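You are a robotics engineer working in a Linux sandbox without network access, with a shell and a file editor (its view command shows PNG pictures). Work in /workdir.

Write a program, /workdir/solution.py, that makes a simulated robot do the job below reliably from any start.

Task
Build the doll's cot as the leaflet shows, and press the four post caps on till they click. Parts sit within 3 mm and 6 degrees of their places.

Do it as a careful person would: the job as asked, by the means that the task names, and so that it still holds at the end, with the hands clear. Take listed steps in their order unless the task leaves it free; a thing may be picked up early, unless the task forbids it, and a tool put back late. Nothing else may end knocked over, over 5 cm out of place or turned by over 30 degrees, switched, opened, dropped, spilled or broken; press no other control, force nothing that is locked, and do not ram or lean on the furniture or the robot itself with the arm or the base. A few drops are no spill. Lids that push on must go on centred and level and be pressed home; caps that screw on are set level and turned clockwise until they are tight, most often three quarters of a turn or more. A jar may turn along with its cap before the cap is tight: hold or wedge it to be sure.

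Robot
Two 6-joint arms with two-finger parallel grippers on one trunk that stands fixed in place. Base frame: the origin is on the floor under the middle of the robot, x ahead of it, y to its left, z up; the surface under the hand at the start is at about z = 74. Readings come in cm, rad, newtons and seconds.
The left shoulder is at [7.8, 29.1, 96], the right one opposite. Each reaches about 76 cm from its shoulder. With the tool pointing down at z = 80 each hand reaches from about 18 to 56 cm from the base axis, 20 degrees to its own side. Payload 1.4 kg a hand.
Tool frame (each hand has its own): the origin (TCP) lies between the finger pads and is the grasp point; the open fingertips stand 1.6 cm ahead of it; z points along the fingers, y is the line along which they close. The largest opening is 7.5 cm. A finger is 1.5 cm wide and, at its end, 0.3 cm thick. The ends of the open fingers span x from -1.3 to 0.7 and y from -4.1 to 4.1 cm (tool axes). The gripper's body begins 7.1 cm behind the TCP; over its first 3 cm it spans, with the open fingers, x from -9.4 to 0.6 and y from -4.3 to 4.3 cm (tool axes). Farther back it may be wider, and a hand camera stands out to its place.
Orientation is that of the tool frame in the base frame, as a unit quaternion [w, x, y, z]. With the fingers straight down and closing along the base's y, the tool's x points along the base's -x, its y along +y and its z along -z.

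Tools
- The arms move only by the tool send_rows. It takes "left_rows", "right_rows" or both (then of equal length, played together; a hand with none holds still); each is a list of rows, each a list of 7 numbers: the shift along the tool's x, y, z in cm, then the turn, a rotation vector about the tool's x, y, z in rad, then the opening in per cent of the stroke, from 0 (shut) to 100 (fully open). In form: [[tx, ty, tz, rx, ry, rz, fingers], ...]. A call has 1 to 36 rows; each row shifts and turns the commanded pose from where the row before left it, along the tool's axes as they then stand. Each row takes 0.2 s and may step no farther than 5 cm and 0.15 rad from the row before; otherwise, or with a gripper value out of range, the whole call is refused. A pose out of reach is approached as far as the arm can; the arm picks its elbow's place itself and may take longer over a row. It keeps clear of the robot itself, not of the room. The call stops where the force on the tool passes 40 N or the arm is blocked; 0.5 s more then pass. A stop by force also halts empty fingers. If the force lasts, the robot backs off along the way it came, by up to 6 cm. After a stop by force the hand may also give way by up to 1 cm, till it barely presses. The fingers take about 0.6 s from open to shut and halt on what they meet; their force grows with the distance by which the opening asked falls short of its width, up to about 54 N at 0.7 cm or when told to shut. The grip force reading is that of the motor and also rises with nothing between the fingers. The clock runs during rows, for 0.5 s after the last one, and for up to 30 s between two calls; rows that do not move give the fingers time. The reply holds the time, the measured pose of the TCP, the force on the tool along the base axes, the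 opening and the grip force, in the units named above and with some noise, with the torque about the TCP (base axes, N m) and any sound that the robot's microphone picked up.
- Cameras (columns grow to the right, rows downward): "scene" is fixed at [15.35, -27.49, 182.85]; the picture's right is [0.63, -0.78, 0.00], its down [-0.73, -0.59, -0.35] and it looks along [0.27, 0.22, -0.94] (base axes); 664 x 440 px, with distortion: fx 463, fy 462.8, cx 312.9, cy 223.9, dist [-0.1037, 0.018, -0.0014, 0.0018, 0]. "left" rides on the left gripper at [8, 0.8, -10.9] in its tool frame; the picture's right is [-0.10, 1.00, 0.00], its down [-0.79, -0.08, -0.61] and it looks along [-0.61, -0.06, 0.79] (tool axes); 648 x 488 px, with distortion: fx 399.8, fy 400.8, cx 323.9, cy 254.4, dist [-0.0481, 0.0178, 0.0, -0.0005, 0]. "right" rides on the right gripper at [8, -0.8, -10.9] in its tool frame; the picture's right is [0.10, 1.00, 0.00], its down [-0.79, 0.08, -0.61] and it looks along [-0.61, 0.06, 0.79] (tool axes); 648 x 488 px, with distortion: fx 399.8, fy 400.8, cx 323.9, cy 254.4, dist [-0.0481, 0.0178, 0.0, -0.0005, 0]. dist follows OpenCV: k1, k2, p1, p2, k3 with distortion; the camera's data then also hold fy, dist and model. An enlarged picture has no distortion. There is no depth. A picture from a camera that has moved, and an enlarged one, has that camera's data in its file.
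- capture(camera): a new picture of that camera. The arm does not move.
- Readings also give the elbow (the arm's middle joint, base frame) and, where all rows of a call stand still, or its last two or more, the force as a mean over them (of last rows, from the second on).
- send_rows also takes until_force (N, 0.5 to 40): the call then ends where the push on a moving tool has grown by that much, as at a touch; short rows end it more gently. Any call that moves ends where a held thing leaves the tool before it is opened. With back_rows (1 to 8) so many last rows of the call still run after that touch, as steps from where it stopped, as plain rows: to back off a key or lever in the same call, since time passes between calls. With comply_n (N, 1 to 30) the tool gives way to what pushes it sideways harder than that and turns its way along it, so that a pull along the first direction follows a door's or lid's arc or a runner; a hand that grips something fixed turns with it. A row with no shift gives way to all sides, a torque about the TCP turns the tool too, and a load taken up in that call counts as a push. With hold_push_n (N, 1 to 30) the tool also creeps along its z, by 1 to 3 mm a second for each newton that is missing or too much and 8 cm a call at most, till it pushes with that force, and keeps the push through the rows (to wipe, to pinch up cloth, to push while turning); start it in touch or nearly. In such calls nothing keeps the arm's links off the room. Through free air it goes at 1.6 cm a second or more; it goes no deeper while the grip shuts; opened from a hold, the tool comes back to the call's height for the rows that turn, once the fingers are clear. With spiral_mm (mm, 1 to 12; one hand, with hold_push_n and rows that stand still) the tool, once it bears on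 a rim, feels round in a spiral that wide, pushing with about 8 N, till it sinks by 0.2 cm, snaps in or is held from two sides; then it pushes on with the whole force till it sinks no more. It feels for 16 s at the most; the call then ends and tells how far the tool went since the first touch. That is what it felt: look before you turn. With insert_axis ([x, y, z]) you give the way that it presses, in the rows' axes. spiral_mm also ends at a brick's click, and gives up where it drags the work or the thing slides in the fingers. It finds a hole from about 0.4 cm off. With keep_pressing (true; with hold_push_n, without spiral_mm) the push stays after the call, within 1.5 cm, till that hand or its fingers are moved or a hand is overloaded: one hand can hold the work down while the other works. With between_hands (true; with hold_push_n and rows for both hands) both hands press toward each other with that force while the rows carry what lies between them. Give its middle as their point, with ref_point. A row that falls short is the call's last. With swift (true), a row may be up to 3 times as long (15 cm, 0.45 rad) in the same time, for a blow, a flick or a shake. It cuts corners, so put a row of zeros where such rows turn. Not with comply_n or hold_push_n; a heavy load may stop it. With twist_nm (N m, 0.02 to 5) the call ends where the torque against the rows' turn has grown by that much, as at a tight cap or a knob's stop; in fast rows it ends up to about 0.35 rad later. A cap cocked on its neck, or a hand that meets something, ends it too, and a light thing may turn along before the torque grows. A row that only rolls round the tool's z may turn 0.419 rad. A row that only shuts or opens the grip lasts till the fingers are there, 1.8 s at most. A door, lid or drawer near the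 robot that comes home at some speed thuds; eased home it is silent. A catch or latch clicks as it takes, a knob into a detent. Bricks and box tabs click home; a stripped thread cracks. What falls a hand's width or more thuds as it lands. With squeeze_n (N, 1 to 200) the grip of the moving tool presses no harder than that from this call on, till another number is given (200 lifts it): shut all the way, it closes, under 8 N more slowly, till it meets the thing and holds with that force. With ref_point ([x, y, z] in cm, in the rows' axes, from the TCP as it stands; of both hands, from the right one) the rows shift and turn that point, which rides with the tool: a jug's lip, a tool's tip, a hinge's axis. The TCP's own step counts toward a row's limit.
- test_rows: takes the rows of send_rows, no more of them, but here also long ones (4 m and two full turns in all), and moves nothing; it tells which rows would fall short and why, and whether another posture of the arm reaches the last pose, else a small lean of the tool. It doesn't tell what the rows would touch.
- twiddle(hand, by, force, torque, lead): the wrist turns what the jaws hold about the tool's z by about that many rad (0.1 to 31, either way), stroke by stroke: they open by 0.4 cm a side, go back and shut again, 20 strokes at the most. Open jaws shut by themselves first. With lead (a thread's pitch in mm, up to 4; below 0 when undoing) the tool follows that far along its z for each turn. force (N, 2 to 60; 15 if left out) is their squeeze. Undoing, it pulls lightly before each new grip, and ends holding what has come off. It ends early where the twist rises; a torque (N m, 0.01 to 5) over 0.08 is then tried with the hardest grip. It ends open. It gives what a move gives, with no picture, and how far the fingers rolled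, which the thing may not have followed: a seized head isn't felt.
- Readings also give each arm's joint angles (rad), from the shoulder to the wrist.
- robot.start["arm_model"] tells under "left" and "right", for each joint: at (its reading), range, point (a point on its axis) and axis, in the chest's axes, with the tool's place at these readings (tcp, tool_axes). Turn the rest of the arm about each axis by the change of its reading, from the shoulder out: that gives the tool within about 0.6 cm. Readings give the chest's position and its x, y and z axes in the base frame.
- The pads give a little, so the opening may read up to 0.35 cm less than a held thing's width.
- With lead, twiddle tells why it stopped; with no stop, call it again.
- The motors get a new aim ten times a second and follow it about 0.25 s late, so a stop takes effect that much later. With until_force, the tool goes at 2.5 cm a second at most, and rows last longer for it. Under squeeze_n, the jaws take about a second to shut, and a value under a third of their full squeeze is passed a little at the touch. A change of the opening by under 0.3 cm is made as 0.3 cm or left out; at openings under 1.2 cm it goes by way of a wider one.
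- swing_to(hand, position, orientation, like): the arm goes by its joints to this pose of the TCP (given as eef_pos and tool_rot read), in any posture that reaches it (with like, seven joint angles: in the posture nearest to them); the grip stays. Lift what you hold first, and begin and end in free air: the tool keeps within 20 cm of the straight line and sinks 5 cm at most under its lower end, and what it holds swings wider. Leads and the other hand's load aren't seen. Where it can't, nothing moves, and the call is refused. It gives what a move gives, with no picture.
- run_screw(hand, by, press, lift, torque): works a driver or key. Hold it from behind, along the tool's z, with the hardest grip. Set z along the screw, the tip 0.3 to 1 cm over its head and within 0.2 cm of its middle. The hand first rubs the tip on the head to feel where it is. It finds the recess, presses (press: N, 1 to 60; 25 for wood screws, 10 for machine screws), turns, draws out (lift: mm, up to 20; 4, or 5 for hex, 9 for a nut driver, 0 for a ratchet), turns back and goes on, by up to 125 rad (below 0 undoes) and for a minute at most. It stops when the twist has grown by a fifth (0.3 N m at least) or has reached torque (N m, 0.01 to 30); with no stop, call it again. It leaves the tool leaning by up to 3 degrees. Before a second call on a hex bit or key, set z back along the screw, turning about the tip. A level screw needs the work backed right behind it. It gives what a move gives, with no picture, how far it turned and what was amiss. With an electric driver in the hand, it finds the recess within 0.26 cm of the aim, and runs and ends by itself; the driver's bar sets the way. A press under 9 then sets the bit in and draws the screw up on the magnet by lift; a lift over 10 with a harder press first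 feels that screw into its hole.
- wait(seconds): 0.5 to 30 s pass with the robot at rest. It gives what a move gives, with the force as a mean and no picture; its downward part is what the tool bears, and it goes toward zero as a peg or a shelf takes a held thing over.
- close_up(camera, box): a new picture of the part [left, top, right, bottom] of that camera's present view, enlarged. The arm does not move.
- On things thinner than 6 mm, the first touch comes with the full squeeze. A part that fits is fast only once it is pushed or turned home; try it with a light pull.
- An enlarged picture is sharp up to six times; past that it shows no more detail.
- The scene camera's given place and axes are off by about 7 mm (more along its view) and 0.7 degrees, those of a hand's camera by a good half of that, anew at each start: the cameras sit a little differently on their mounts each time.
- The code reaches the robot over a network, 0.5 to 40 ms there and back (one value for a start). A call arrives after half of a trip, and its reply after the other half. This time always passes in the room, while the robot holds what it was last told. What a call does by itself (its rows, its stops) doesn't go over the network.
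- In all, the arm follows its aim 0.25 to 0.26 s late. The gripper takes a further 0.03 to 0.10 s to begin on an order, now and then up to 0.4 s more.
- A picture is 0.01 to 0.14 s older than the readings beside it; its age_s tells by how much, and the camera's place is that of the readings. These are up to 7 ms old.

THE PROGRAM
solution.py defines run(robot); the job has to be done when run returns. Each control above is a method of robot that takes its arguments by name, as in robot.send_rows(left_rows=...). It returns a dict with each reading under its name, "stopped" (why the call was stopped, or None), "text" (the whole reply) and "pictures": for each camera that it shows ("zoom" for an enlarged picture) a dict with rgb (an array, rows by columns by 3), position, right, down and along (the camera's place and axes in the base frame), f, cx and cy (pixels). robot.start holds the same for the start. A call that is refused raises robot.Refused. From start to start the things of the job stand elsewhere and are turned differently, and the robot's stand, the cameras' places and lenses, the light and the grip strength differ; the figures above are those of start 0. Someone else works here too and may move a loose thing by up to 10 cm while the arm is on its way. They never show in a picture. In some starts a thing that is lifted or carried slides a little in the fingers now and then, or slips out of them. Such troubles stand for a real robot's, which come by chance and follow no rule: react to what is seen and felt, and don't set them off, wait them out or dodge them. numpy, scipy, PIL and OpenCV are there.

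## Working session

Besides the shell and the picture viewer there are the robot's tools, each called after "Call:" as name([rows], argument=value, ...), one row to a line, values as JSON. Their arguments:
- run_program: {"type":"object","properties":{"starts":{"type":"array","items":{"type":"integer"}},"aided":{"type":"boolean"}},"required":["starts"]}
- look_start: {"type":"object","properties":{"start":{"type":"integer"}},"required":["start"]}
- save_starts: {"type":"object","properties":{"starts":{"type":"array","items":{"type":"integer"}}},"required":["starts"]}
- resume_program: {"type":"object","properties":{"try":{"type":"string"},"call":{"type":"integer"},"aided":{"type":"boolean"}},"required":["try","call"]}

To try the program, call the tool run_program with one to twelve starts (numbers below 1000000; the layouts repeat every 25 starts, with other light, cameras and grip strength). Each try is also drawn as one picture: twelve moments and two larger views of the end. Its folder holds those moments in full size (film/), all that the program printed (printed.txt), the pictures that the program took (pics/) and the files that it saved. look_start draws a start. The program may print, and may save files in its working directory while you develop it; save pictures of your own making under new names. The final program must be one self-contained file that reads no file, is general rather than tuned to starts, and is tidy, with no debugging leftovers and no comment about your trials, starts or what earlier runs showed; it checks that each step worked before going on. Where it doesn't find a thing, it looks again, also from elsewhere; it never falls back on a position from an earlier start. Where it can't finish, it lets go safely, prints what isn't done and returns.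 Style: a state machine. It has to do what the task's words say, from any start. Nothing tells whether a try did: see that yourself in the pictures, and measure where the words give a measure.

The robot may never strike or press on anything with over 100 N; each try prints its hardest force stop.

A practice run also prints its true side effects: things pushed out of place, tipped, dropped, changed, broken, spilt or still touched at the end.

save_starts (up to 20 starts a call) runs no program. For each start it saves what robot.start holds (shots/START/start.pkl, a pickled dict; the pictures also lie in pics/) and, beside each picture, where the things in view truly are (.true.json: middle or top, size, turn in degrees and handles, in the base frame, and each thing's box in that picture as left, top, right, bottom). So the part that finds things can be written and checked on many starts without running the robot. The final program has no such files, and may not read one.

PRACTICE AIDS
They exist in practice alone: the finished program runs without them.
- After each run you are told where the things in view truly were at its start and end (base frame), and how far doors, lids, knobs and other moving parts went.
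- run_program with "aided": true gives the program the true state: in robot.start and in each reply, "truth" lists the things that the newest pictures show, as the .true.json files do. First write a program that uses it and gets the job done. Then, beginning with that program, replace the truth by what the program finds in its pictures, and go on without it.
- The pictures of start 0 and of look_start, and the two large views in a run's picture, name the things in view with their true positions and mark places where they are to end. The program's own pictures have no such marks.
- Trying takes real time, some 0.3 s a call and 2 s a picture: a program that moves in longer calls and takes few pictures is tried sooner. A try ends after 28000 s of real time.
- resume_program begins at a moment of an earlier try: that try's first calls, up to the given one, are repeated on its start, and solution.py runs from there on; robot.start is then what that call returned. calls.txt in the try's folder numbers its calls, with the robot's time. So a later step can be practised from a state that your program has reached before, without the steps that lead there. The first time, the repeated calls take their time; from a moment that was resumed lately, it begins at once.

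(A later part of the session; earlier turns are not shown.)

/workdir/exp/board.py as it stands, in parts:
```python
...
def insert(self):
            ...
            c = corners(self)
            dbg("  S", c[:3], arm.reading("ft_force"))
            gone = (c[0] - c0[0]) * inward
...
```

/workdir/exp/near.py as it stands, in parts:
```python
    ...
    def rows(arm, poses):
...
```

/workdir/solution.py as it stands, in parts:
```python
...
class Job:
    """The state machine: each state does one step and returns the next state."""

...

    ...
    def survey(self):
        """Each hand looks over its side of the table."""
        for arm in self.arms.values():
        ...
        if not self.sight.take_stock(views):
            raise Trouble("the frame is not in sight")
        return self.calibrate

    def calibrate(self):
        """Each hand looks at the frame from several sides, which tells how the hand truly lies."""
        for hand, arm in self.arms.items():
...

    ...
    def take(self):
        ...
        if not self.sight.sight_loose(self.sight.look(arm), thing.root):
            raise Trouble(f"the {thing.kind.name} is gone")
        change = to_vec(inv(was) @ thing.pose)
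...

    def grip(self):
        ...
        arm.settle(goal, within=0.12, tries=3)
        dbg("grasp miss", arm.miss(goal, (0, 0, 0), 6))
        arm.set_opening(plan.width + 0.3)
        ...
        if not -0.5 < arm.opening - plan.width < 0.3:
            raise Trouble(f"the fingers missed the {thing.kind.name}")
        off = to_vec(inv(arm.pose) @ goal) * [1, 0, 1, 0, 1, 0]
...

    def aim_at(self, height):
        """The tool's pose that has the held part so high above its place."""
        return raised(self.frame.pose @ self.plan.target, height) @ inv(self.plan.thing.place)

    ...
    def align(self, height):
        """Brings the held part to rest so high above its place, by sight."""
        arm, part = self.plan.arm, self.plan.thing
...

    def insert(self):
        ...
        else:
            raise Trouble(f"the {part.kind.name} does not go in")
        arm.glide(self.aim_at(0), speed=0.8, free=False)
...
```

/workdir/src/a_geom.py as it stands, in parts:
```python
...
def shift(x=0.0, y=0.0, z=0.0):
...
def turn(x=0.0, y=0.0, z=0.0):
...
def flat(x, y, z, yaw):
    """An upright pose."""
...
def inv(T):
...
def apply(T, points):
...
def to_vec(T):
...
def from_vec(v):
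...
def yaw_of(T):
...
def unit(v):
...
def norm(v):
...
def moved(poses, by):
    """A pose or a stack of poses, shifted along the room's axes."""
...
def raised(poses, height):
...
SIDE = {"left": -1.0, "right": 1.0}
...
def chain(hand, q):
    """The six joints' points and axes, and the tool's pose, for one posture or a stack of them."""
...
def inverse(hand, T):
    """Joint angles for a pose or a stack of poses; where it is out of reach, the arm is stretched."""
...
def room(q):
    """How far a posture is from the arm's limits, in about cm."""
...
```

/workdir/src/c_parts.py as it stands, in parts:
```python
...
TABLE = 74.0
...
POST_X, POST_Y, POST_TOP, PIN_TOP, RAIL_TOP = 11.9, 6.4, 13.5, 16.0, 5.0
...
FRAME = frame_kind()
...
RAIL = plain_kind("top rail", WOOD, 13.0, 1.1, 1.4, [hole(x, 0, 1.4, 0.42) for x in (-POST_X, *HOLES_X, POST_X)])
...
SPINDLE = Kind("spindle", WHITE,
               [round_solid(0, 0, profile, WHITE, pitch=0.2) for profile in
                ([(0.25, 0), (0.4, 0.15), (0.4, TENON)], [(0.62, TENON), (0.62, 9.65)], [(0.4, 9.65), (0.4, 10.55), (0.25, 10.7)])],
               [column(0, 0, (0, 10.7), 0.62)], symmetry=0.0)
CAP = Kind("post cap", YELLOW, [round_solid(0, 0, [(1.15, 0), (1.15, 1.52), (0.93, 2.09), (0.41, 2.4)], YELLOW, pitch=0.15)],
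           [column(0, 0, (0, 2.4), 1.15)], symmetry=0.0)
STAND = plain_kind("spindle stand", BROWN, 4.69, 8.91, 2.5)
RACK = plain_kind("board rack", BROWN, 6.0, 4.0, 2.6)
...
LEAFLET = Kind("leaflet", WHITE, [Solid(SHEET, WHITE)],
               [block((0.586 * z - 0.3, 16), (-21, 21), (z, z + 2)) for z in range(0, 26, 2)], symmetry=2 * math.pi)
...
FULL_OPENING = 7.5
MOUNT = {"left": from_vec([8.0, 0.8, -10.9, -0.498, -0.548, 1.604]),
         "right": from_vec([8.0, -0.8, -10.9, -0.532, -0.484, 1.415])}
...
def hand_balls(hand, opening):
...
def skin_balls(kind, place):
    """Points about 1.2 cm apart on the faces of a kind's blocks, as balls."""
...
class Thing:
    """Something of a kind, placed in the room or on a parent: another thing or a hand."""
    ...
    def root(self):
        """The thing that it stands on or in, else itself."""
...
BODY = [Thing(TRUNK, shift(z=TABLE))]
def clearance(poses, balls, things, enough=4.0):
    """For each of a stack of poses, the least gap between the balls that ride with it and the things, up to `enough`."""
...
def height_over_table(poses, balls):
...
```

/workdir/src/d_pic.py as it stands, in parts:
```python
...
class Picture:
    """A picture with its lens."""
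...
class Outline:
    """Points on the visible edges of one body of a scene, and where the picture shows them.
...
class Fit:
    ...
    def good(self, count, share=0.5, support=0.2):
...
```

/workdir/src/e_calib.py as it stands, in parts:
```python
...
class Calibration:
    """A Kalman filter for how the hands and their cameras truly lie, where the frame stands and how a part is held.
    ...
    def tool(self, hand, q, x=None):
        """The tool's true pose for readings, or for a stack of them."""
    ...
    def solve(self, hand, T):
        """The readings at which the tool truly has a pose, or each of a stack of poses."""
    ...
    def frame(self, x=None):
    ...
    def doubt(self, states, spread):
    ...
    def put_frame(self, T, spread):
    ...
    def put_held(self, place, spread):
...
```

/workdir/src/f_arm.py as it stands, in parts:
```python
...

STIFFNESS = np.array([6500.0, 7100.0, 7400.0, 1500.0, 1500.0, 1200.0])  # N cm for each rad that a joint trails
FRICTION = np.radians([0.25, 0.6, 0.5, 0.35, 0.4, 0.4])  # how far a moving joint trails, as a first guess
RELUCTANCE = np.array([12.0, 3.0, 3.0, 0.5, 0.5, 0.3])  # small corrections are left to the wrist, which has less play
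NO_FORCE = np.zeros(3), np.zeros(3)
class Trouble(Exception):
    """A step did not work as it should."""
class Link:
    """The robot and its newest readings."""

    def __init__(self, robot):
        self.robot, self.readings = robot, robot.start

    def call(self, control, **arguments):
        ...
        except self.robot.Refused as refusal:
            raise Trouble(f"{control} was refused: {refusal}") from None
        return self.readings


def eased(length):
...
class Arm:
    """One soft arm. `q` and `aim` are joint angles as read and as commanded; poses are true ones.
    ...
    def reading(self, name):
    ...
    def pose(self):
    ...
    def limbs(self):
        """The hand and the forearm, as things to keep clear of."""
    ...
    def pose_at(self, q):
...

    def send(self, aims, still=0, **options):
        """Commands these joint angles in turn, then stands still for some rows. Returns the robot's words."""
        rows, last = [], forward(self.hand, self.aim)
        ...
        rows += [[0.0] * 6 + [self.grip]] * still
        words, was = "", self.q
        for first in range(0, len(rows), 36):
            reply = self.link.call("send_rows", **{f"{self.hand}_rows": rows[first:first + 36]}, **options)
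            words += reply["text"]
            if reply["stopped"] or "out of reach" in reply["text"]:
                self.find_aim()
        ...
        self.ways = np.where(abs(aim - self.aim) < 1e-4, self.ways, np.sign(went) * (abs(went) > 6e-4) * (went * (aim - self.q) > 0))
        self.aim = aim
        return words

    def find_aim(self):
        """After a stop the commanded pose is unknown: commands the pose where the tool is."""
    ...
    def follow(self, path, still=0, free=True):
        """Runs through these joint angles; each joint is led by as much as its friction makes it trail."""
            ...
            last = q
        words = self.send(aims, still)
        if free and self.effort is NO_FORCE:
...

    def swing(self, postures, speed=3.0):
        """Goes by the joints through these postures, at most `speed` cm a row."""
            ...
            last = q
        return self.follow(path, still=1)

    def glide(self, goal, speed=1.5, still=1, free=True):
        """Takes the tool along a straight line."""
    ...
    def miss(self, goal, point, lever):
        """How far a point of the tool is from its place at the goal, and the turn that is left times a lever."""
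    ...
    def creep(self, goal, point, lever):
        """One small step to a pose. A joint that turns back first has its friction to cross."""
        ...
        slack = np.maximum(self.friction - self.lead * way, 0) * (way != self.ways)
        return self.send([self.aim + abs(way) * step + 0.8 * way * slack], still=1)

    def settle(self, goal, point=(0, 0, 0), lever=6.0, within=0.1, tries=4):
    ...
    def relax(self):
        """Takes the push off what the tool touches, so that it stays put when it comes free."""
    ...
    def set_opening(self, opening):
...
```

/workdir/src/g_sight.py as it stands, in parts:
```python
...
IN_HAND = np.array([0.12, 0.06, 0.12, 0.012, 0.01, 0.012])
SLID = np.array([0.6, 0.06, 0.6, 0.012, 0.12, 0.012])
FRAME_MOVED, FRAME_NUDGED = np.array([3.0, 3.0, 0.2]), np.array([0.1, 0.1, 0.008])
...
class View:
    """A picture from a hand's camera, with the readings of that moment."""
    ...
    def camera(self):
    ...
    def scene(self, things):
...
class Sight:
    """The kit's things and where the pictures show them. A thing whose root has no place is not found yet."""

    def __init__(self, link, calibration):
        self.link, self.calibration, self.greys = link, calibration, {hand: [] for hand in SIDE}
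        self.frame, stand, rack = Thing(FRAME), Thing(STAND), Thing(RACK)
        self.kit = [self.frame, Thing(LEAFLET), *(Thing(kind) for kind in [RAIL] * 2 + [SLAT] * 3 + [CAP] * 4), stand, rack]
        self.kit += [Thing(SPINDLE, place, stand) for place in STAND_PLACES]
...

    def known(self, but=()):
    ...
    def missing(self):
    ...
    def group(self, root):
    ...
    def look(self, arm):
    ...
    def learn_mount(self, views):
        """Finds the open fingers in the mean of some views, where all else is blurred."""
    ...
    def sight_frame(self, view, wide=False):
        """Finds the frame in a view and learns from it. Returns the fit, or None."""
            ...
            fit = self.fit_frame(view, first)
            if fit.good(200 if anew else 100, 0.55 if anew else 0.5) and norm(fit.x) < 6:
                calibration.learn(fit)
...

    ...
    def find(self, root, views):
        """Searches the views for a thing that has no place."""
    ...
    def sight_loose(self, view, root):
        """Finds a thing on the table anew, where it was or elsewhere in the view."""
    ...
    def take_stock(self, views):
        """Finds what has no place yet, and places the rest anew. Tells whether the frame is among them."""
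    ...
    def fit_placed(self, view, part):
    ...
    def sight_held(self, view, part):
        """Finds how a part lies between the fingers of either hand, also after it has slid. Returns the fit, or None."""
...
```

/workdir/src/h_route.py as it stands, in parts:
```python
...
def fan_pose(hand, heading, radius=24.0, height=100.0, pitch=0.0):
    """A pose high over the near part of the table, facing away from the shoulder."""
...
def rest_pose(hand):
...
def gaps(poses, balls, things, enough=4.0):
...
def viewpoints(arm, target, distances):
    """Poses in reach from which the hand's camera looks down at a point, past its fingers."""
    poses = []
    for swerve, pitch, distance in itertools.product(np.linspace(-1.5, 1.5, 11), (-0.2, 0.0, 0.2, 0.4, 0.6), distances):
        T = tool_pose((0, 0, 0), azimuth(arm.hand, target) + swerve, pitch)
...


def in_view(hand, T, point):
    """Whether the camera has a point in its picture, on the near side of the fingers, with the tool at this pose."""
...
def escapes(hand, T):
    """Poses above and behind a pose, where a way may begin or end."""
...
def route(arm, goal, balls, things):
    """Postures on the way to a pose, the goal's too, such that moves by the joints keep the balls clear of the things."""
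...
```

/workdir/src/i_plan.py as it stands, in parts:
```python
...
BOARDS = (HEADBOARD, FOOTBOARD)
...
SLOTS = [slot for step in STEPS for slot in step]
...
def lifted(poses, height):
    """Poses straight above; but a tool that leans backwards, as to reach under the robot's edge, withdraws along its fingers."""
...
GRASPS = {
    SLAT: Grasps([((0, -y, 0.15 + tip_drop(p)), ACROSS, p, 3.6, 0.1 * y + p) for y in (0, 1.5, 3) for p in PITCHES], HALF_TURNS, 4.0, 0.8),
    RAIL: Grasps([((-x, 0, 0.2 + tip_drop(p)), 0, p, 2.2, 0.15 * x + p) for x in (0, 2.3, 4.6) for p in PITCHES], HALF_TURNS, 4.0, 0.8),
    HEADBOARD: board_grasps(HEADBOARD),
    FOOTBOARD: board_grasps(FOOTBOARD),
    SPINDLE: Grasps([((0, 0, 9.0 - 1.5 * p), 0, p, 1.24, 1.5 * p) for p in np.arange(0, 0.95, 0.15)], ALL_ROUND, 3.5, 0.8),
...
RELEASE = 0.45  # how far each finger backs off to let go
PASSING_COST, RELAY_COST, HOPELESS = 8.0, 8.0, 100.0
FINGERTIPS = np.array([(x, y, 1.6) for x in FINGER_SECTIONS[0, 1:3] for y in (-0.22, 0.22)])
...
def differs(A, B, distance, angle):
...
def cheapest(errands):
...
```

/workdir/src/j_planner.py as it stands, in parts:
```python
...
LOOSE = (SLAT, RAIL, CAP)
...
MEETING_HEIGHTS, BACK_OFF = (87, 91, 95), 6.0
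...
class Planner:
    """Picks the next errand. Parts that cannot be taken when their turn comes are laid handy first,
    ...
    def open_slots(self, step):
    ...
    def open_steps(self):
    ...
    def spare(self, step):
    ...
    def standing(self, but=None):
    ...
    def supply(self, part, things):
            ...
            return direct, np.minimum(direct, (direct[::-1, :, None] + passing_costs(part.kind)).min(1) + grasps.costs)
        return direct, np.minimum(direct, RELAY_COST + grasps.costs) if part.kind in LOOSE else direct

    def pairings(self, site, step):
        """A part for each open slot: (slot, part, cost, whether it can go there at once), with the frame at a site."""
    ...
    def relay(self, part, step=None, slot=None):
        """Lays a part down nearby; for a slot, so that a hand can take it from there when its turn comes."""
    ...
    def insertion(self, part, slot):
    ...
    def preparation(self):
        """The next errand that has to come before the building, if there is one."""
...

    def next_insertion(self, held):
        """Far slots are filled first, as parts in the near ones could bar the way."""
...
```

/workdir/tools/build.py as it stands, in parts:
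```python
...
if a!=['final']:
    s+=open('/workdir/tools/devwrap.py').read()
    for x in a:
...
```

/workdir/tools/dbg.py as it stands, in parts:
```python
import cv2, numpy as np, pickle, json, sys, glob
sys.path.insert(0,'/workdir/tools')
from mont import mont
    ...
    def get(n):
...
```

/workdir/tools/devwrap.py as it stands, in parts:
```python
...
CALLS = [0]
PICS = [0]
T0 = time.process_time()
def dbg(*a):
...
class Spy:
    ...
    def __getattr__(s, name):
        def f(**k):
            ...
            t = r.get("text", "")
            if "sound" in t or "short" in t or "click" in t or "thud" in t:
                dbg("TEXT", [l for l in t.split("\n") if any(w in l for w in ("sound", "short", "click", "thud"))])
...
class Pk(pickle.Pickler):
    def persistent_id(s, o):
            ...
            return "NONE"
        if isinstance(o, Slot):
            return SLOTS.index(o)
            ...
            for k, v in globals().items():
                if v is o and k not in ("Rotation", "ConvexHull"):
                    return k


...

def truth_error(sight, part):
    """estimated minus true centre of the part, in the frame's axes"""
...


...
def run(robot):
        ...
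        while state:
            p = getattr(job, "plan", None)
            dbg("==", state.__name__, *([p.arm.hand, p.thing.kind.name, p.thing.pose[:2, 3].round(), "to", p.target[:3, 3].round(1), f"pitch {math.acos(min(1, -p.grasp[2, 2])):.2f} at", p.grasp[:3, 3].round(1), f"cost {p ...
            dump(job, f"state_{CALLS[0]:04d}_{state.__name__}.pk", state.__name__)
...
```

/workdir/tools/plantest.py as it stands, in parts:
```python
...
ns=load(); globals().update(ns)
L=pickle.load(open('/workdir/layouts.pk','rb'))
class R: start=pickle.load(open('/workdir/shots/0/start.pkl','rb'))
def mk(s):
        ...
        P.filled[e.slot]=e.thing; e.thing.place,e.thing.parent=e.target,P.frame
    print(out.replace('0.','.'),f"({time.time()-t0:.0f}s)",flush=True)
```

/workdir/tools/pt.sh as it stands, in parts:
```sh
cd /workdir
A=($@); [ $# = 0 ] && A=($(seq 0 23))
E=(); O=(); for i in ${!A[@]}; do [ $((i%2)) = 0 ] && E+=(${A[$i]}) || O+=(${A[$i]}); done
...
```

```bash
cd /workdir && python3 - <<'EOF'
s=open('src/j_planner.py').read()
s=s.replace("return direct, np.minimum(direct, RELAY_COST + grasps.costs) if part.kind in LOOSE else direct",
"return direct, np.minimum(direct, RELAY_COST + grasps.costs)")
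a=s.index('    def next_insertion')
s=s[:a]+'''    def moving_on(self, slot, part):
        """A spindle gets to the other hand by way of a hole that can be filled again."""
        return cheapest(self.insertion(placed, slot) for hole, placed in self.filled.items() if placed.kind is SPINDLE and self.insertion(part, hole))

    def next_insertion(self, held):
        """Far slots are filled first, as parts in the near ones could bar the way."""
        step = self.open_steps()[0]
        pairs = [(slot, part) for slot, part, *_ in self.pairings(self.frame.pose, step)]
        pairs.sort(key=lambda pair: -apply(self.frame.pose, pair[0].place[:3, 3])[0])
        for slot, part in pairs + list(itertools.product(self.open_slots(step), self.spare(step))):
            if held in (None, part):
                errand = self.insertion(part, slot) or part.kind is SPINDLE and not held and self.moving_on(slot, part)
                if errand:
                    return errand
        return None

    def next_errand(self, held):
        if held is self.frame:
            return None
        if held:
            fitting = held in self.spare(self.open_steps()[0]) and not (held.kind in LOOSE and self.setbacks % 3 == 2)
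            return fitting and self.next_insertion(held) or held.kind in LOOSE and self.relay(held) or None
        return self.preparation() or self.next_insertion(None)
'''
open('src/j_planner.py','w').write(s)

s=open('src/f_arm.py').read()
s=s.replace('''    """The robot and its newest readings."""

    def __init__(self, robot):
        self.robot, self.readings = robot, robot.start
''','''    """The robot, its newest readings and the sounds that it has picked up."""

    def __init__(self, robot):
        self.robot, self.readings, self.heard = robot, robot.start, ""
''')
s=s.replace('''from None
        return self.readings
''','''from None
        self.heard += str(self.readings.get("heard") or "")
        return self.readings
''')
s=s.replace('''then stands still for some rows. Returns the robot's words."""''','''then stands still for some rows."""''')
s=s.replace('words, was = "", self.q','was = self.q').replace('''            words += reply["text"]\n''','').replace("        self.aim = aim\n        return words\n","        self.aim = aim\n")
s=s.replace("words = self.send(aims, still)","self.send(aims, still)").replace("0.008)\n        return words\n","0.008)\n")
for k in ("return self.follow(","return self.send("): s=s.replace(k,k[7:])
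s=s.replace("def send(self, aims, still=0, **options):","def send(self, aims, still=0):").replace("rows[first:first + 36]}, **options)","rows[first:first + 36]})")
open('src/f_arm.py','w').write(s)

s=open('src/e_calib.py').read()
s+='''
    def learn_touch(self, gap_at, spread):
        """Learns that a gap, which `gap_at(x)` works out from the state, is closed."""
        gap = gap_at(self.x)
        H = np.array([gap_at(self.x + 1e-5 * e) - gap for e in np.eye(len(self.x))]) / 1e-5
        gain = self.P @ H / (H @ self.P @ H + spread ** 2)
        self.x, self.P = self.x - gain * gap, self.P - np.outer(gain, H @ self.P)
'''
open('src/e_calib.py','w').write(s)

s=open('src/h_route.py').read()
s=s.replace("(-0.2, 0.0, 0.2, 0.4, 0.6), distances","(-0.2, 0.0, 0.2, 0.4, 0.6, 0.8), distances")
open('src/h_route.py','w').write(s)
s=open('src/g_sight.py').read()
s=s.replace("if fit.good(200 if anew else 100, 0.55 if anew else 0.5) and norm(fit.x) < 6:","if fit.good(200 if anew else 50, 0.55 if anew else 0.5 + 10 / (fit.count + 1)) and norm(fit.x) < 6:")
open('src/g_sight.py','w').write(s)
EOF
cat > src/l_moves.py <<'EOF'


# ---------------------------------------------------------------- getting about

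OVERHEAD = 18.0  # the hands travel this high over the table, clear of the cot wherever it stands
DISTANCES = (21, 26, 32, 39, 48, 60)  # of a camera from what it looks at


class Mover:
    """Takes the hands through the room, clear of the things and of each other."""

    def __init__(self, arms, sight):
        self.arms, self.sight = arms, sight

    def other(self, arm):
        return next(other for other in self.arms.values() if other is not arm)

    def load(self, arm):
        return [thing for thing in self.sight.kit if arm in (thing.parent, thing.root.parent)]

    def balls(self, arm):
        """The hand and what it holds."""
        return np.vstack([hand_balls(arm.hand, arm.opening)] + [skin_balls(thing.kind, inv(arm.pose) @ thing.pose) for thing in self.load(arm)])

    def obstacles(self, arm):
        return self.sight.known(but=self.load(arm)) + self.other(arm).limbs() + BODY

    def go(self, arm, goal):
        arm.swing(route(arm, goal, self.balls(arm), self.obstacles(arm)))

    def rise(self, arm):
        """Takes a hand up from among the things."""
        poses, balls = np.array([arm.pose, *escapes(arm.hand, arm.pose)]), self.balls(arm)
        scores = np.minimum(height_over_table(poses, balls), OVERHEAD) - 0.15 * np.linalg.norm((poses - arm.pose) * [25, 25, 25, 1], axis=(1, 2))
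        usable = (room(arm.solve(poses)) > 1.5) & (gaps(poses, balls, self.obstacles(arm)) > 1.5)
        if usable.any() and scores[usable].max() > scores[0] + 1:
            self.go(arm, poses[usable][scores[usable].argmax()])

    def travel(self, arm, goal):
        self.rise(arm)
        self.go(arm, goal)

    def rest(self, arm):
        if differs(arm.pose, rest_pose(arm.hand), 4.0, 0.3):
            self.travel(arm, rest_pose(arm.hand))

    def free_viewpoints(self, arm, target, height=OVERHEAD):
        """Poses from which a hand can look at a point, with its lowest part at least so high over the table."""
        poses, balls = viewpoints(arm, target, DISTANCES), self.balls(arm)
        if self.sight.leaflet.place is None:
            poses = poses[(poses[:, 2, 3] > 102) | (poses[:, 0, 3] < 42)]
        poses = poses[height_over_table(poses, balls) > height]
        poses = poses[gaps(poses, balls, self.obstacles(arm)) > 2.6]
        elbows, wrists = np.moveaxis(chain(arm.hand, arm.solve(poses))[0][:, 2:4], 1, 0)
        for share in (0.5, 1.0):
            middles = moved(np.tile(np.eye(4), (len(poses), 1, 1)), elbows + share * (wrists - elbows))
            free = clearance(middles, np.array([(0, 0, 0, 5.0)]), self.other(arm).limbs()) > 1
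            poses, elbows, wrists = poses[free], elbows[free], wrists[free]
        if not len(poses):
            raise Trouble(f"the {arm.hand} hand finds no place to look from")
        return poses

    def openness(self, arm, poses, target, things):
        """How far the camera's line of sight to a point keeps from some things, and that line."""
        lines = (poses @ MOUNT[arm.hand])[:, :3, 3] - target
        along = np.array([shift(*target + share * line) for line in lines for share in np.linspace(0.1, 0.9, 12)])
        return clearance(along, np.zeros((1, 4)), things, 3.0).reshape(len(poses), -1).min(1), lines

    def lookouts(self, arm, target, near, things=()):
        """Up to three different poses that look at a point past some things, the handiest for a later pose first."""
        poses = self.free_viewpoints(arm, target)
        postures, (clear, lines) = arm.solve(poses), self.openness(arm, poses, target, things)
        costs = np.linalg.norm(postures - arm.solve(near), axis=1) + 0.02 * np.linalg.norm(lines, axis=1) - 0.3 * clear
        for _ in range(3):
            best = costs.argmin()
            yield poses[best]
            costs += 3 * np.maximum(1 - np.linalg.norm(postures - postures[best], axis=1) / 0.8, 0)

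    def watch(self, arm, part, tried=()):
        """Takes a free hand to where its camera sees a part in the other hand; a board from its face."""
        arm.set_opening(FULL_OPENING)
        poses = self.free_viewpoints(arm, part.pose[:3, 3], 3.0)
        clear, lines = self.openness(arm, poses, part.pose[:3, 3], part.parent.limbs())
        scores = (part.kind in BOARDS) * abs(unit(lines) @ part.pose[:3, 0]) - 0.012 * np.linalg.norm(lines, axis=1) + 0.15 * clear
        self.travel(arm, poses[scores.argmax()])
EOF
cat > src/m_job.py <<'EOF'


# ---------------------------------------------------------------- the job

SURVEY = {"left": (-0.9, -0.6, -0.3, 0.0, 0.3), "right": (0.9, 0.55, 0.2, -0.1, -0.4, -0.7)}  # headings
CALIBRATION_VIEWS = 4
MOST_SETBACKS, MOST_ERRANDS = 9, 70  # for one part, and in all
FRAME_WEIGHT, DRAG_PUSH = 4.0, 3.0
PECKS = [(0, 0), (0, 0), (0.1, 0), (-0.1, 0), (0, 0.1), (0, -0.1), (0.2, 0.1), (-0.2, -0.1), (0.1, -0.2), (-0.1, 0.2)]
BOARD_CORNERS = np.array([(0, -5.75, 0), (0, 5.75, 0)])
# With a board's first corner in its groove: that corner's depth and shift, and the board's roll and yaw about it.
BOARD_WIGGLE = np.array([(-0.5, -0.3, 0.05, 0), (-0.6, -0.3, 0.045, 0.03), (-0.65, -0.3, 0.04, 0),
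                         (-0.7, -0.3, 0.035, -0.03), (-0.75, -0.2, 0.03, 0)])


def cocked(x, y, roll, yaw=0.0):
    """A board's pose, shifted, and turned about its first corner."""
    return shift(*BOARD_CORNERS[0] + (x, y, 0)) @ turn(x=roll) @ turn(z=yaw) @ shift(*-BOARD_CORNERS[0])


class Job:
    """The state machine: each state does one step and returns the next state."""

    def __init__(self, robot):
        self.link, self.calibration = Link(robot), Calibration()
        self.arms = {hand: Arm(self.link, self.calibration, hand) for hand in SIDE}
        self.sight = Sight(self.link, self.calibration)
        self.mover, self.planner, self.frame = Mover(self.arms, self.sight), Planner(self.arms, self.sight), self.sight.frame
        self.errand, self.errands, self.searches, self.views = None, 0, 0, []
        self.askew, self.watched, self.surveyed = np.eye(4), False, False

    def step(self, state):
        try:
            return state()
        except Trouble as trouble:
            print(f"Setback: {trouble}.")
            dbg("TROUBLE", trouble)
            self.planner.setbacks += 1
            return self.give_up if self.planner.setbacks > MOST_SETBACKS else self.recover

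    @property
    def held(self):
        return next((thing for thing in self.sight.kit if isinstance(thing.parent, Arm)), None)

    # ---- finding the kit

    def survey(self):
        """Each hand looks over its side of the table."""
        for arm in self.arms.values():
            arm.find_aim()
            self.mover.rest(arm)
        self.views = []
        for hand, arm in self.arms.items():
            own = []
            for i, heading in enumerate(SURVEY[hand]):
                heading += 0.1 * self.planner.setbacks * (-1) ** self.planner.setbacks
                self.mover.go(arm, fan_pose(hand, heading, *((26, 105, 0.3) if i % 2 else (20, 100, 0.0))))
                own.append(self.sight.look(arm))
            self.mover.rest(arm)
            self.sight.learn_mount(own)
            self.views += own
        if not self.sight.take_stock(self.views):
            raise Trouble("the frame is not in sight")
        return self.calibrate

    def calibrate(self):
        """Each hand looks at the frame from several sides, which tells how the hand truly lies."""
        for hand, arm in self.arms.items():
            poses = self.mover.free_viewpoints(arm, apply(self.frame.pose, (0, 0, 6)), 12.0 if not self.sight.missing() else OVERHEAD)
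            postures, taken = arm.solve(poses), [view.q for view in self.views if view.hand == hand]
            for _ in range(CALIBRATION_VIEWS):
                novelty = np.linalg.norm((postures[:, None] - taken) * [1, 1, 1, 1, 1, 0.5], axis=2).min(1)
                self.mover.go(arm, poses[novelty.argmax()])
                taken.append(arm.q)
                self.views.append(self.sight.look(arm))
                self.sight.sight_frame(self.views[-1], wide=True)
            self.mover.rest(arm)
        self.sight.take_stock(self.views)
        self.views, self.surveyed, self.planner.setbacks = [], True, 0
        return self.choose

    def search(self):
        """Looks over the table again, each time from other places, till nothing is missing."""
        self.searches += 1
        middle = np.array([45, -12, TABLE]) if self.frame.place is None else self.frame.pose[:3, 3]
        spots = [middle + (x, y, 0) for x, y in ((0, 0), (14, 0), (-14, 0), (8, 22), (-10, 22), (12, -24), (-12, -24), (0, -42))]
        for spot in spots:
            arm = self.arms["left" if spot[1] > (-1) ** self.searches * 12 else "right"]
            self.mover.rest(self.mover.other(arm))
            poses = self.mover.free_viewpoints(arm, spot)
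            self.mover.travel(arm, poses[self.planner.dice.integers(len(poses))])
            view = self.sight.look(arm)
            if self.sight.sight_frame(view, wide=True) or self.frame.place is not None:
                for thing in self.sight.missing():
                    self.sight.find(thing, [view])
            if not self.sight.missing():
                break
        return self.choose

    # ---- choosing and fetching

    def choose(self):
        if not self.planner.open_steps():
            return self.finish
        if self.frame.place is None or self.sight.missing() and self.searches < 2:
            return self.search
        self.errands += 1
        if self.errands > MOST_ERRANDS:
            return self.give_up
        self.errand, self.askew, self.watched = self.planner.next_errand(self.held), np.eye(4), False
        if self.errand is None:
            self.searches = min(self.searches, 1)
            raise Trouble("there is no way to go on")
        return self.onward() if self.held else self.approach

    def onward(self):
        return self.hand_over if self.errand.sequel else self.carry if self.errand.slot else self.set_down

    def sighted(self, arm, thing):
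        """Looks for a thing, and at the frame if it is in view."""
        view, was = self.sight.look(arm), thing.root.place
        if thing.root is self.frame:
            return self.sight.sight_frame(view, wide=True)
        self.sight.sight_frame(view)
        fit = self.sight.sight_loose(view, thing.root)
        if not fit:
            thing.root.place = was
        return fit

    def seek(self, arm, thing, near):
        """Looks for a thing from above, from up to three places."""
        middle = apply(thing.pose, (0, 0, min(thing.kind.height / 2, 6)))
        for lookout in self.mover.lookouts(arm, middle, near, [other for other in self.planner.standing() if other.root is not thing.root]):
            self.mover.travel(arm, lookout)
            if self.sighted(arm, thing):
                return
        thing.root.place, self.searches = None, 0
        raise Trouble(f"the {thing.kind.name} is gone")

    def approach(self):
        """Goes to the thing and looks at it on the way and from close by."""
        errand = self.errand
        arm, thing, was = errand.arm, errand.thing, (errand.thing.pose, self.frame.pose)

        def moved_meanwhile():
            return differs(was[0], thing.pose, 1.5, 0.2) or differs(was[1], self.frame.pose, 1.0, 0.1)

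        self.mover.rest(self.mover.other(arm))
        self.mover.rise(arm)
        arm.set_opening(errand.width + 2 * errand.spare)
        self.seek(arm, thing, thing.pose @ errand.grasp)
        if not moved_meanwhile():
            self.mover.go(arm, lifted(thing.pose @ errand.grasp, errand.lift))
            if not self.sighted(arm, thing) and in_view(arm.hand, arm.pose, apply(thing.pose, (0, 0, thing.kind.height / 2))):
                self.seek(arm, thing, arm.pose)
        dbg("change", to_vec(inv(was[0]) @ thing.pose))
        return self.choose if moved_meanwhile() else self.drag if isinstance(errand, Drag) else self.grip

    def descend(self, goal):
        arm, lift = self.errand.arm, self.errand.lift
        if differs(arm.pose, lifted(goal, lift), 2.0, 0.2):
            self.mover.go(arm, lifted(goal, lift))
        arm.glide(lifted(goal, lift - 1.5))
        arm.glide(lifted(goal, 0.4))

    def shut(self, errand, goal, spread):
        """Shuts the fingers on the thing, and from then on knows it as held."""
        arm, thing = errand.arm, errand.thing
        arm.settle(goal, within=0.12, tries=3)
        dbg("grasp miss", arm.miss(goal, (0, 0, 0), 6))
        arm.set_opening(errand.width + 0.3)
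        arm.set_opening(0)
        dbg("opening", arm.opening, errand.width)
        if not -0.45 < arm.opening - errand.width < 0.3:
            raise Trouble(f"the fingers missed the {thing.kind.name}")
        thing.place, thing.parent = from_vec(to_vec(inv(arm.pose) @ goal) * [1, 0, 1, 0, 1, 0]) @ inv(errand.grasp), arm
        self.calibration.put_held(thing.place, spread)
        self.planner.filled = {slot: part for slot, part in self.planner.filled.items() if part is not thing}

    def grip(self):
        errand = self.errand
        arm, goal = errand.arm, errand.thing.pose @ errand.grasp
        self.descend(goal)
        self.shut(errand, goal, IN_HAND)
        if errand.thing is self.frame:
            arm.effort = np.array([0, 0, FRAME_WEIGHT]), apply(self.frame.place, (0, 0, 5))
        arm.glide(lifted(arm.pose, errand.lift), free=False)
        return self.onward()

    def drag(self):
        """Presses the shut fingers on a flat part and draws it along."""
        errand = self.errand
        arm, part, start = errand.arm, errand.thing, errand.thing.pose @ errand.grasp
        self.descend(start)
        arm.effort = np.array([0, 0, -DRAG_PUSH]), FINGERTIPS.mean(0)
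        arm.glide(start, free=False)
        touched = arm.pose
        dbg("touch", arm.miss(start, (0, 0, 1.6), 6), arm.reading("ft_force"))
        arm.glide(errand.target @ errand.grasp, speed=0.8, free=False)
        dbg("drawn", arm.miss(errand.target @ errand.grasp, (0, 0, 1.6), 6), arm.reading("ft_force"))
        part.place = moved(part.place, (arm.pose - touched)[:3, 3] * [1, 1, 0])
        arm.relax()
        arm.glide(raised(arm.pose, errand.lift), free=False)
        self.seek(arm, part, arm.pose)
        dbg("dragged", to_vec(inv(errand.target) @ part.pose))
        return self.choose

    def let_go(self, arm, thing, place, parent=None):
        arm.relax()
        arm.set_opening(arm.opening + 2 * RELEASE + 0.1)
        thing.place, thing.parent = place, parent

    def set_down(self):
        """Lays a part, or stands the frame, on the table."""
        errand = self.errand
        arm, thing = errand.arm, errand.thing
        above = raised(errand.target, errand.lift)
        if thing is self.frame:
            arm.glide(above @ inv(thing.place), speed=1.0, free=False)
        else:
            self.mover.travel(arm, above @ inv(thing.place))
            self.sight.sight_held(self.sight.look(arm), thing)
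        arm.glide(raised(errand.target, 0.5) @ inv(thing.place), speed=1.0, free=False)
        arm.effort = NO_FORCE
        arm.glide(raised(errand.target, -0.15) @ inv(thing.place), free=False)
        self.let_go(arm, thing, flat(*thing.pose[:2, 3], TABLE, yaw_of(thing.pose)))
        if thing is self.frame:
            self.calibration.put_frame(thing.place, FRAME_MOVED / 4)
        arm.glide(lifted(arm.pose, errand.lift))
        self.seek(arm, thing, arm.pose)
        dbg("set down", to_vec(inv(errand.target) @ thing.pose))
        return self.choose

    def hand_over(self):
        """The other hand takes the board over in the air."""
        giver, board, sequel = self.errand.arm, self.errand.thing, self.errand.sequel
        taker = sequel.arm
        self.mover.rest(taker)
        self.mover.travel(giver, self.errand.target @ inv(board.place))
        taker.set_opening(4.0)
        goal = board.pose @ sequel.grasp
        self.mover.go(taker, goal @ shift(z=-BACK_OFF))
        taker.glide(goal, speed=1.0)
        self.shut(sequel, goal, SLID * 0.6)
        self.errand = sequel
        giver.set_opening(4.0)
        giver.glide(giver.pose @ shift(z=-BACK_OFF))
        self.mover.rest(giver)
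        return self.carry

    # ---- setting a part in

    def aim_at(self, height):
        """The tool's pose that has the held part so high above its place."""
        return raised(self.frame.pose @ self.errand.target @ self.askew, height) @ inv(self.errand.thing.place)

    def height(self, point=(0, 0, 0)):
        """How high a point of the held part's foot is above its place."""
        return apply(inv(self.frame.pose @ self.errand.target) @ self.errand.thing.pose, point)[..., 2]

    def carry(self):
        """Looks at the frame, and brings the part over its slot."""
        arm, part, was = self.errand.arm, self.errand.thing, self.frame.pose
        self.mover.rest(self.mover.other(arm))
        self.seek(arm, self.frame, self.aim_at(0))
        if differs(was, self.frame.pose, 1.0, 0.1):
            return self.choose
        if part.kind not in BOARDS:
            self.sight.sight_held(self.sight.look(arm), part)
        self.mover.go(arm, self.aim_at(self.errand.slot.entries[0] + 1.5))
        self.watched = part.kind in BOARDS
        if self.watched:
            self.mover.watch(self.mover.other(arm), part)
        self.sight_both()
        if differs(was, self.frame.pose, 1.0, 0.1):
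            return self.choose
        return self.enter_board if part.kind in BOARDS else self.enter

    def sight_both(self):
        """Looks at the frame and the held part; with the other hand too for a board, which stands edgewise to its own camera."""
        arm, part = self.errand.arm, self.errand.thing
        views = [self.sight.look(eye) for eye in [self.mover.other(arm)] * self.watched + [arm]]
        frame_seen = any([self.sight.sight_frame(view, wide=view is views[0]) for view in views])
        part_seen = any([self.sight.sight_held(view, part) for view in (views[:1] if part.kind in BOARDS else views)])
        if not (frame_seen and part_seen):
            if self.watched:
                raise Trouble(f"the {(part if frame_seen else self.frame).kind.name} is out of sight")
            self.watched = True
            self.mover.watch(self.mover.other(arm), part)
            self.sight_both()

    def foot(self):
        """The point of the tool that is steered, and how much a turn counts."""
        part = self.errand.thing
        return part.place[:3, 3], max(6.0, part.kind.half.max())

    def align(self, height):
        """Brings the held part to rest so high above its place, by sight."""
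        arm = self.errand.arm
        for _ in range(3):
            for stop in np.arange(height, self.height() - 0.3, 0.5)[::-1]:
                arm.creep(self.aim_at(stop), *self.foot())
            arm.settle(self.aim_at(height), *self.foot(), 0.07)
            before = arm.miss(self.aim_at(height), *self.foot())
            self.sight_both()
            dbg("miss", before, "seen", arm.miss(self.aim_at(height), *self.foot()))
            if norm(arm.miss(self.aim_at(height), *self.foot())[:2]) < 0.1:
                break

    def touch_down(self, entry):
        self.align(entry + 0.5)
        for stop in (0.3, 0.1, -0.15):
            self.errand.arm.creep(self.aim_at(entry + stop), *self.foot())

    def back_out(self, entry):
        arm = self.errand.arm
        arm.relax()
        arm.glide(raised(arm.pose, entry + 1.2 - self.height()), free=False)
        self.calibration.doubt(self.calibration.FRAME, FRAME_NUDGED)
        self.sight_both()

    def enter(self):
        """Lowers the part onto its opening; where it does not sink in, lifts it and tries close by."""
        arm, part, entry = self.errand.arm, self.errand.thing, self.errand.slot.entries[-1]
        for x, y in PECKS:
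            self.askew = shift(x, y)
            self.touch_down(entry)
            arm.glide(raised(arm.pose, -0.5), free=False)
            arm.press((0, 0, -4), self.foot()[0])
            dbg("  press", self.height() - entry)
            if self.height() < entry - 0.45:
                return self.seat
            self.back_out(entry)
        raise Trouble(f"the {part.kind.name} does not go in")

    def enter_board(self):
        """Dips one corner of the board into its groove, then sways the other one down into the groove opposite."""
        arm, board, (pins, entry) = self.errand.arm, self.errand.thing, self.errand.slot.entries
        if self.height() > pins:
            self.align(pins + 0.6)
        for x, y in PECKS:
            self.askew = cocked(x, 0.1 + y, 0.05)
            self.touch_down(entry)
            arm.press((0, 0, -2.5), apply(board.place, BOARD_CORNERS[0]))
            dbg("  press", self.height(BOARD_CORNERS) - entry)
            if self.height(BOARD_CORNERS[0]) < entry - 0.38:
                path = []
                for depth, *sway in (key for a, b in zip(BOARD_WIGGLE, BOARD_WIGGLE[1:]) for key in np.linspace(a, b, 4, endpoint=False)):
                    self.askew = cocked(x, *sway)
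                    path.append(self.aim_at(entry + depth))
                arm.follow(arm.solve(np.array(path)), still=1, free=False)
                arm.press((0, 0, -2), apply(board.place, BOARD_CORNERS[1]))
                dbg("  swayed", self.height(BOARD_CORNERS) - entry)
            arm.relax()
            self.calibration.doubt(self.calibration.FRAME, FRAME_NUDGED)
            self.sight_both()
            depths = self.height(BOARD_CORNERS) - entry
            dbg("  corners", depths)
            if depths.max() < -0.3:
                return self.seat
            if abs(depths).min() < 0.3:
                self.learn_touch(BOARD_CORNERS[abs(depths).argmin()])
            self.back_out(entry)
        raise Trouble(f"the {board.kind.name} does not go in")

    def learn_touch(self, corner):
        """A corner of the board rests on a post, which tells its height better than a picture does."""
        calibration, arm = self.calibration, self.errand.arm
        calibration.learn_touch(lambda x: apply(calibration.tool(arm.hand, arm.q, x) @ calibration.held(x), corner)[2] - TABLE - POST_TOP, 0.05)
        self.errand.thing.place, self.frame.place = calibration.held(), calibration.frame()

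    def seat(self):
        """Pushes the part home, a cap till it clicks, and lets go."""
        errand = self.errand
        arm, part = errand.arm, errand.thing
        self.askew = np.eye(4)
        arm.glide(self.aim_at(0), speed=0.8, free=False)
        dbg("  down", self.height())
        for _ in range(6 if part.kind is CAP else 3):
            arm.press((0, 0, -4.5), self.foot()[0])
            dbg("  home", self.height(), arm.reading("ft_force"), self.link.heard)
            if self.clicked() if part.kind is CAP else self.height() < 0.1:
                break
        if part.kind is not CAP and self.height() > 0.5:
            raise Trouble(f"the {part.kind.name} sticks")
        self.let_go(arm, part, raised(errand.target, max(self.height(), 0)), self.frame)
        arm.glide(raised(arm.pose, 3.0))
        return self.check

    def clicked(self):
        return "snap" in self.link.heard or "click" in self.link.heard

    def check(self):
        """Looks whether the part sits in its place."""
        errand, part = self.errand, self.errand.thing
        self.calibration.doubt(self.calibration.FRAME, FRAME_NUDGED)
        view = self.sight.look(self.mover.other(errand.arm) if self.watched else errand.arm)
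        self.sight.sight_frame(view)
        part.place = errand.target
        fit = self.sight.fit_placed(view, part)
        dbg("placed", fit.count, round(fit.share, 2), fit.x, truth_error(self.sight, part), self.link.heard)
        self.planner.filled[errand.slot] = part
        self.planner.setbacks, self.link.heard = 0, ""
        return self.choose

    # ---- setbacks and the end

    def recover(self):
        """Takes stock of what the hands still hold, and draws them back."""
        for arm in self.arms.values():
            thing = next(iter(self.mover.load(arm)), None)
            if thing and arm.opening < GRASPS[thing.kind].widths[0] - 0.5:
                dbg("LOST", thing.kind.name, thing.pose[:3, 3])
                thing.place, thing.parent, self.searches, thing = None, None, 0, None
            if thing is self.frame:
                self.errand.target = flat(*thing.pose[:2, 3], TABLE, yaw_of(thing.pose))
                return self.set_down
            arm.relax()
            if not thing and arm.grip == 0:
                arm.set_opening(arm.opening + 1.2)
            for _ in range(5):
                if gaps(arm.pose, self.mover.balls(arm), self.sight.known(but=self.mover.load(arm)))[0] > 1.0:
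                    break
                arm.glide(lifted(arm.pose, 2.5), free=False)
        return self.choose if self.surveyed else self.survey

    def finish(self):
        for arm in self.arms.values():
            self.mover.rest(arm)
        print("The cot is built and its caps have clicked on.")

    def give_up(self):
        print("Not done:", ", ".join(slot.kinds[0].name for slot in SLOTS if slot not in self.planner.filled))


def run(robot):
    job = Job(robot)
    state = job.survey
    while state:
        state = job.step(state)
EOF
python3 - <<'EOF'
s=open('/workdir/src/g_sight.py').read()
s=s.replace('''        self.frame, stand, rack = Thing(FRAME), Thing(STAND), Thing(RACK)
        self.kit = [self.frame, Thing(LEAFLET),''','''        self.frame, self.leaflet, stand, rack = Thing(FRAME), Thing(LEAFLET), Thing(STAND), Thing(RACK)
        self.kit = [self.frame, self.leaflet,''')
open('/workdir/src/g_sight.py','w').write(s)
s=open('/workdir/tools/devwrap.py').read()
s=s.replace('''p = getattr(job, "plan", None)''','''p = getattr(job, "errand", None)''').replace('''in ("take", "drag")''','''in ("approach", "hand_over", "carry")''')
s=s.replace('''            if "sound" in t or''','''            if r.get("heard"):
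                dbg("HEARD", r["heard"])
            if "sound" in t or''')
s=s.replace('''("Rotation", "ConvexHull")''','''("Rotation", "ConvexHull", "ROBOT")''')
s=s.replace('''        if isinstance(o, Slot):''','''        if o is NO_FORCE:
            return "NO_FORCE"
        if isinstance(o, Slot):''')
open('/workdir/tools/devwrap.py','w').write(s)
open('/workdir/exp/all.py','w').write('END = lambda job: print("filled", len(job.planner.filled), CALLS, PICS, round(time.process_time()-T0))\n')
EOF
cat > tools/dry.py <<'EOF'
"""dry run: perfect arms, things where believed; checks routes, reach, visibility"""
import sys,time,traceback; sys.path.insert(0,'/workdir/tools')
from dbg import *
ns=load(); globals().update(ns)
L=pickle.load(open('/workdir/layouts.pk','rb'))
START=pickle.load(open('/workdir/shots/0/start.pkl','rb'))
ns['dbg']=lambda *a:None; ns['truth_error']=lambda *a:None
OUT=[]; ns['print']=lambda *a: OUT.append('{'+' '.join(map(str,a))+'}')
ns['FRICTION'][:]=0; ns['STIFFNESS'][:]=1e9
PIC=Picture(START['pictures']['right'])
Arm.q=property(lambda s:s._q if hasattr(s,'_q') else inverse(s.hand,rest_pose(s.hand)))
Arm.opening=property(lambda s:getattr(s,'_o',7.5))
Arm.find_aim=lambda s:None
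ROWS=[0,0]
def send(self,aims,still=0):
    aims=np.reshape(aims,(-1,6)); job=JOB[0]; ROWS[0]+=len(aims)+still; ROWS[1]+=1
    if len(aims):
        if room(aims).min()<0.0: OUT.append(f'<reach {STATE[0]} {room(aims).min():.1f}>')
        if STATE[0] not in('survey',):
          e=job.errand; P=self.pose_at(aims)
          g=clearance(P,hand_balls(self.hand,self.opening),[t for t in job.sight.known(but=job.mover.load(self)) if not(e and t is e.thing and STATE[0] in('drag','grip','hand_over'))]).min()
          if g<0.1: OUT.append(f'<gap {STATE[0]} {g:.1f}>')
        self._q=self.aim=aims[-1]
    w=job.errand.width if job.errand else 0
    self._o=max(self.grip*.075,w if self.grip==0 else 0)
Arm.send=send
def press(self,f,p,rows=3): JOB[0].link.heard+='snap'; self.send([self.aim])
Arm.press=press
Sight.look=lambda s,arm: View(s.calibration,arm.hand,arm.q,arm.opening,PIC)
class F: count=100; share=1; x=np.zeros(6); good=lambda *a:True
def count(view,group,rest):
    sc=view.scene(group+rest); n=0
    for i in range(len(group)):
        o=Outline(PIC,sc,i,most=300); n+=(~o.faint).sum()
    return n
def sf(s,view,wide=False):
    n=count(view,[s.frame]+[t for t in s.kit if t.kind is RAIL and t.parent is s.frame],s.known(but=[s.frame]))
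    if wide and n<100: OUT.append(f'<frame {STATE[0]} {n}>')
    return F if n>=50 else None
def sl(s,view,root):
    g=s.group(root); n=count(view,g,s.known(but=g))
    if n<40: OUT.append(f'<loose {root.kind.name} {STATE[0]} {n}>')
    return F if n>=30 else None
def sh(s,view,part):
    n=count(view,[part],s.known(but=[part]))
    if n<35: OUT.append(f'<held {part.kind.name} {STATE[0]} {n}>')
    return F if n>=25 else None
def fp(s,view,part):
    n=count(view,[part],s.known(but=[part]))
    if n<35: OUT.append(f'<placed {part.kind.name} {n}>')
    return F
Sight.sight_frame,Sight.sight_loose,Sight.sight_held,Sight.fit_placed=sf,sl,sh,fp
Sight.take_stock=lambda s,v:True
Calibration.learn_touch=lambda *a:None
JOB=[None]; STATE=['']
class R: start=START; Refused=KeyError
for s in map(int,sys.argv[1:]):
    t0=time.time(); JOB[0]=job=Job(R); OUT.clear(); ROWS[:]=0,0
    for t,p in zip(job.sight.kit,L[s]): t.place=p
    job.calibration.put_frame(job.frame.place,np.ones(3)*.1)
    job.views=[job.sight.look(a) for a in job.arms.values()]
    state=job.calibrate
    try:
      while state:
        STATE[0]=state.__name__
        if STATE[0] in('drag','set_down','hand_over'): OUT.append(STATE[0][:4]+':'+job.errand.thing.kind.name[-4:])
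        if STATE[0]=='check': OUT.append(job.errand.thing.kind.name[-1])
        state=job.step(state)
    except Exception: OUT.append(traceback.format_exc()[-600:])
    o=[x for i,x in enumerate(OUT) if i==0 or x!=OUT[i-1] or len(x)==1]
    print(f"{s}:",' '.join(o),ROWS,f"{time.time()-t0:.0f}s",flush=True)
EOF
T=dry bash tools/pt.sh 0 5
```

```text
0: drag:slat set_:rame t t t hand:oard {Setback: the footboard does not go in.} {Not done: headboard, headboard, spindle, spindle, spindle, spindle, spindle, spindle, spindle, spindle, top rail, top rail, post cap, post cap, post cap, post cap} [4023, 1070] 21s
    poses = poses[gaps(poses, balls, self.obstacles(arm)) > 2.6]
                  ~~~~^^^^^^^^^^^^^^^^^^^^^^^^^^^^^^^^^^^
  File "/workdir/src/h_route.py", line 22, in gaps
    return np.minimum(clearance(poses, balls, things, enough), height_over_table(poses, balls))
                      ~~~~~~~~~^^^^^^^^^^^^^^^^^^^^^^^^^^^^^^
  File "/workdir/src/c_parts.py", line 202, in clearance
    return gaps.reshape(len(poses), -1).min(1, initial=enough)
           ~~~~~~~~~~~~^^^^^^^^^^^^^^^^
ValueError: cannot reshape array of size 0 into shape (0,newaxis)
 [838, 105] 3s
5: drag:slat t t t /l_moves.py", line 53, in free_viewpoints
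```

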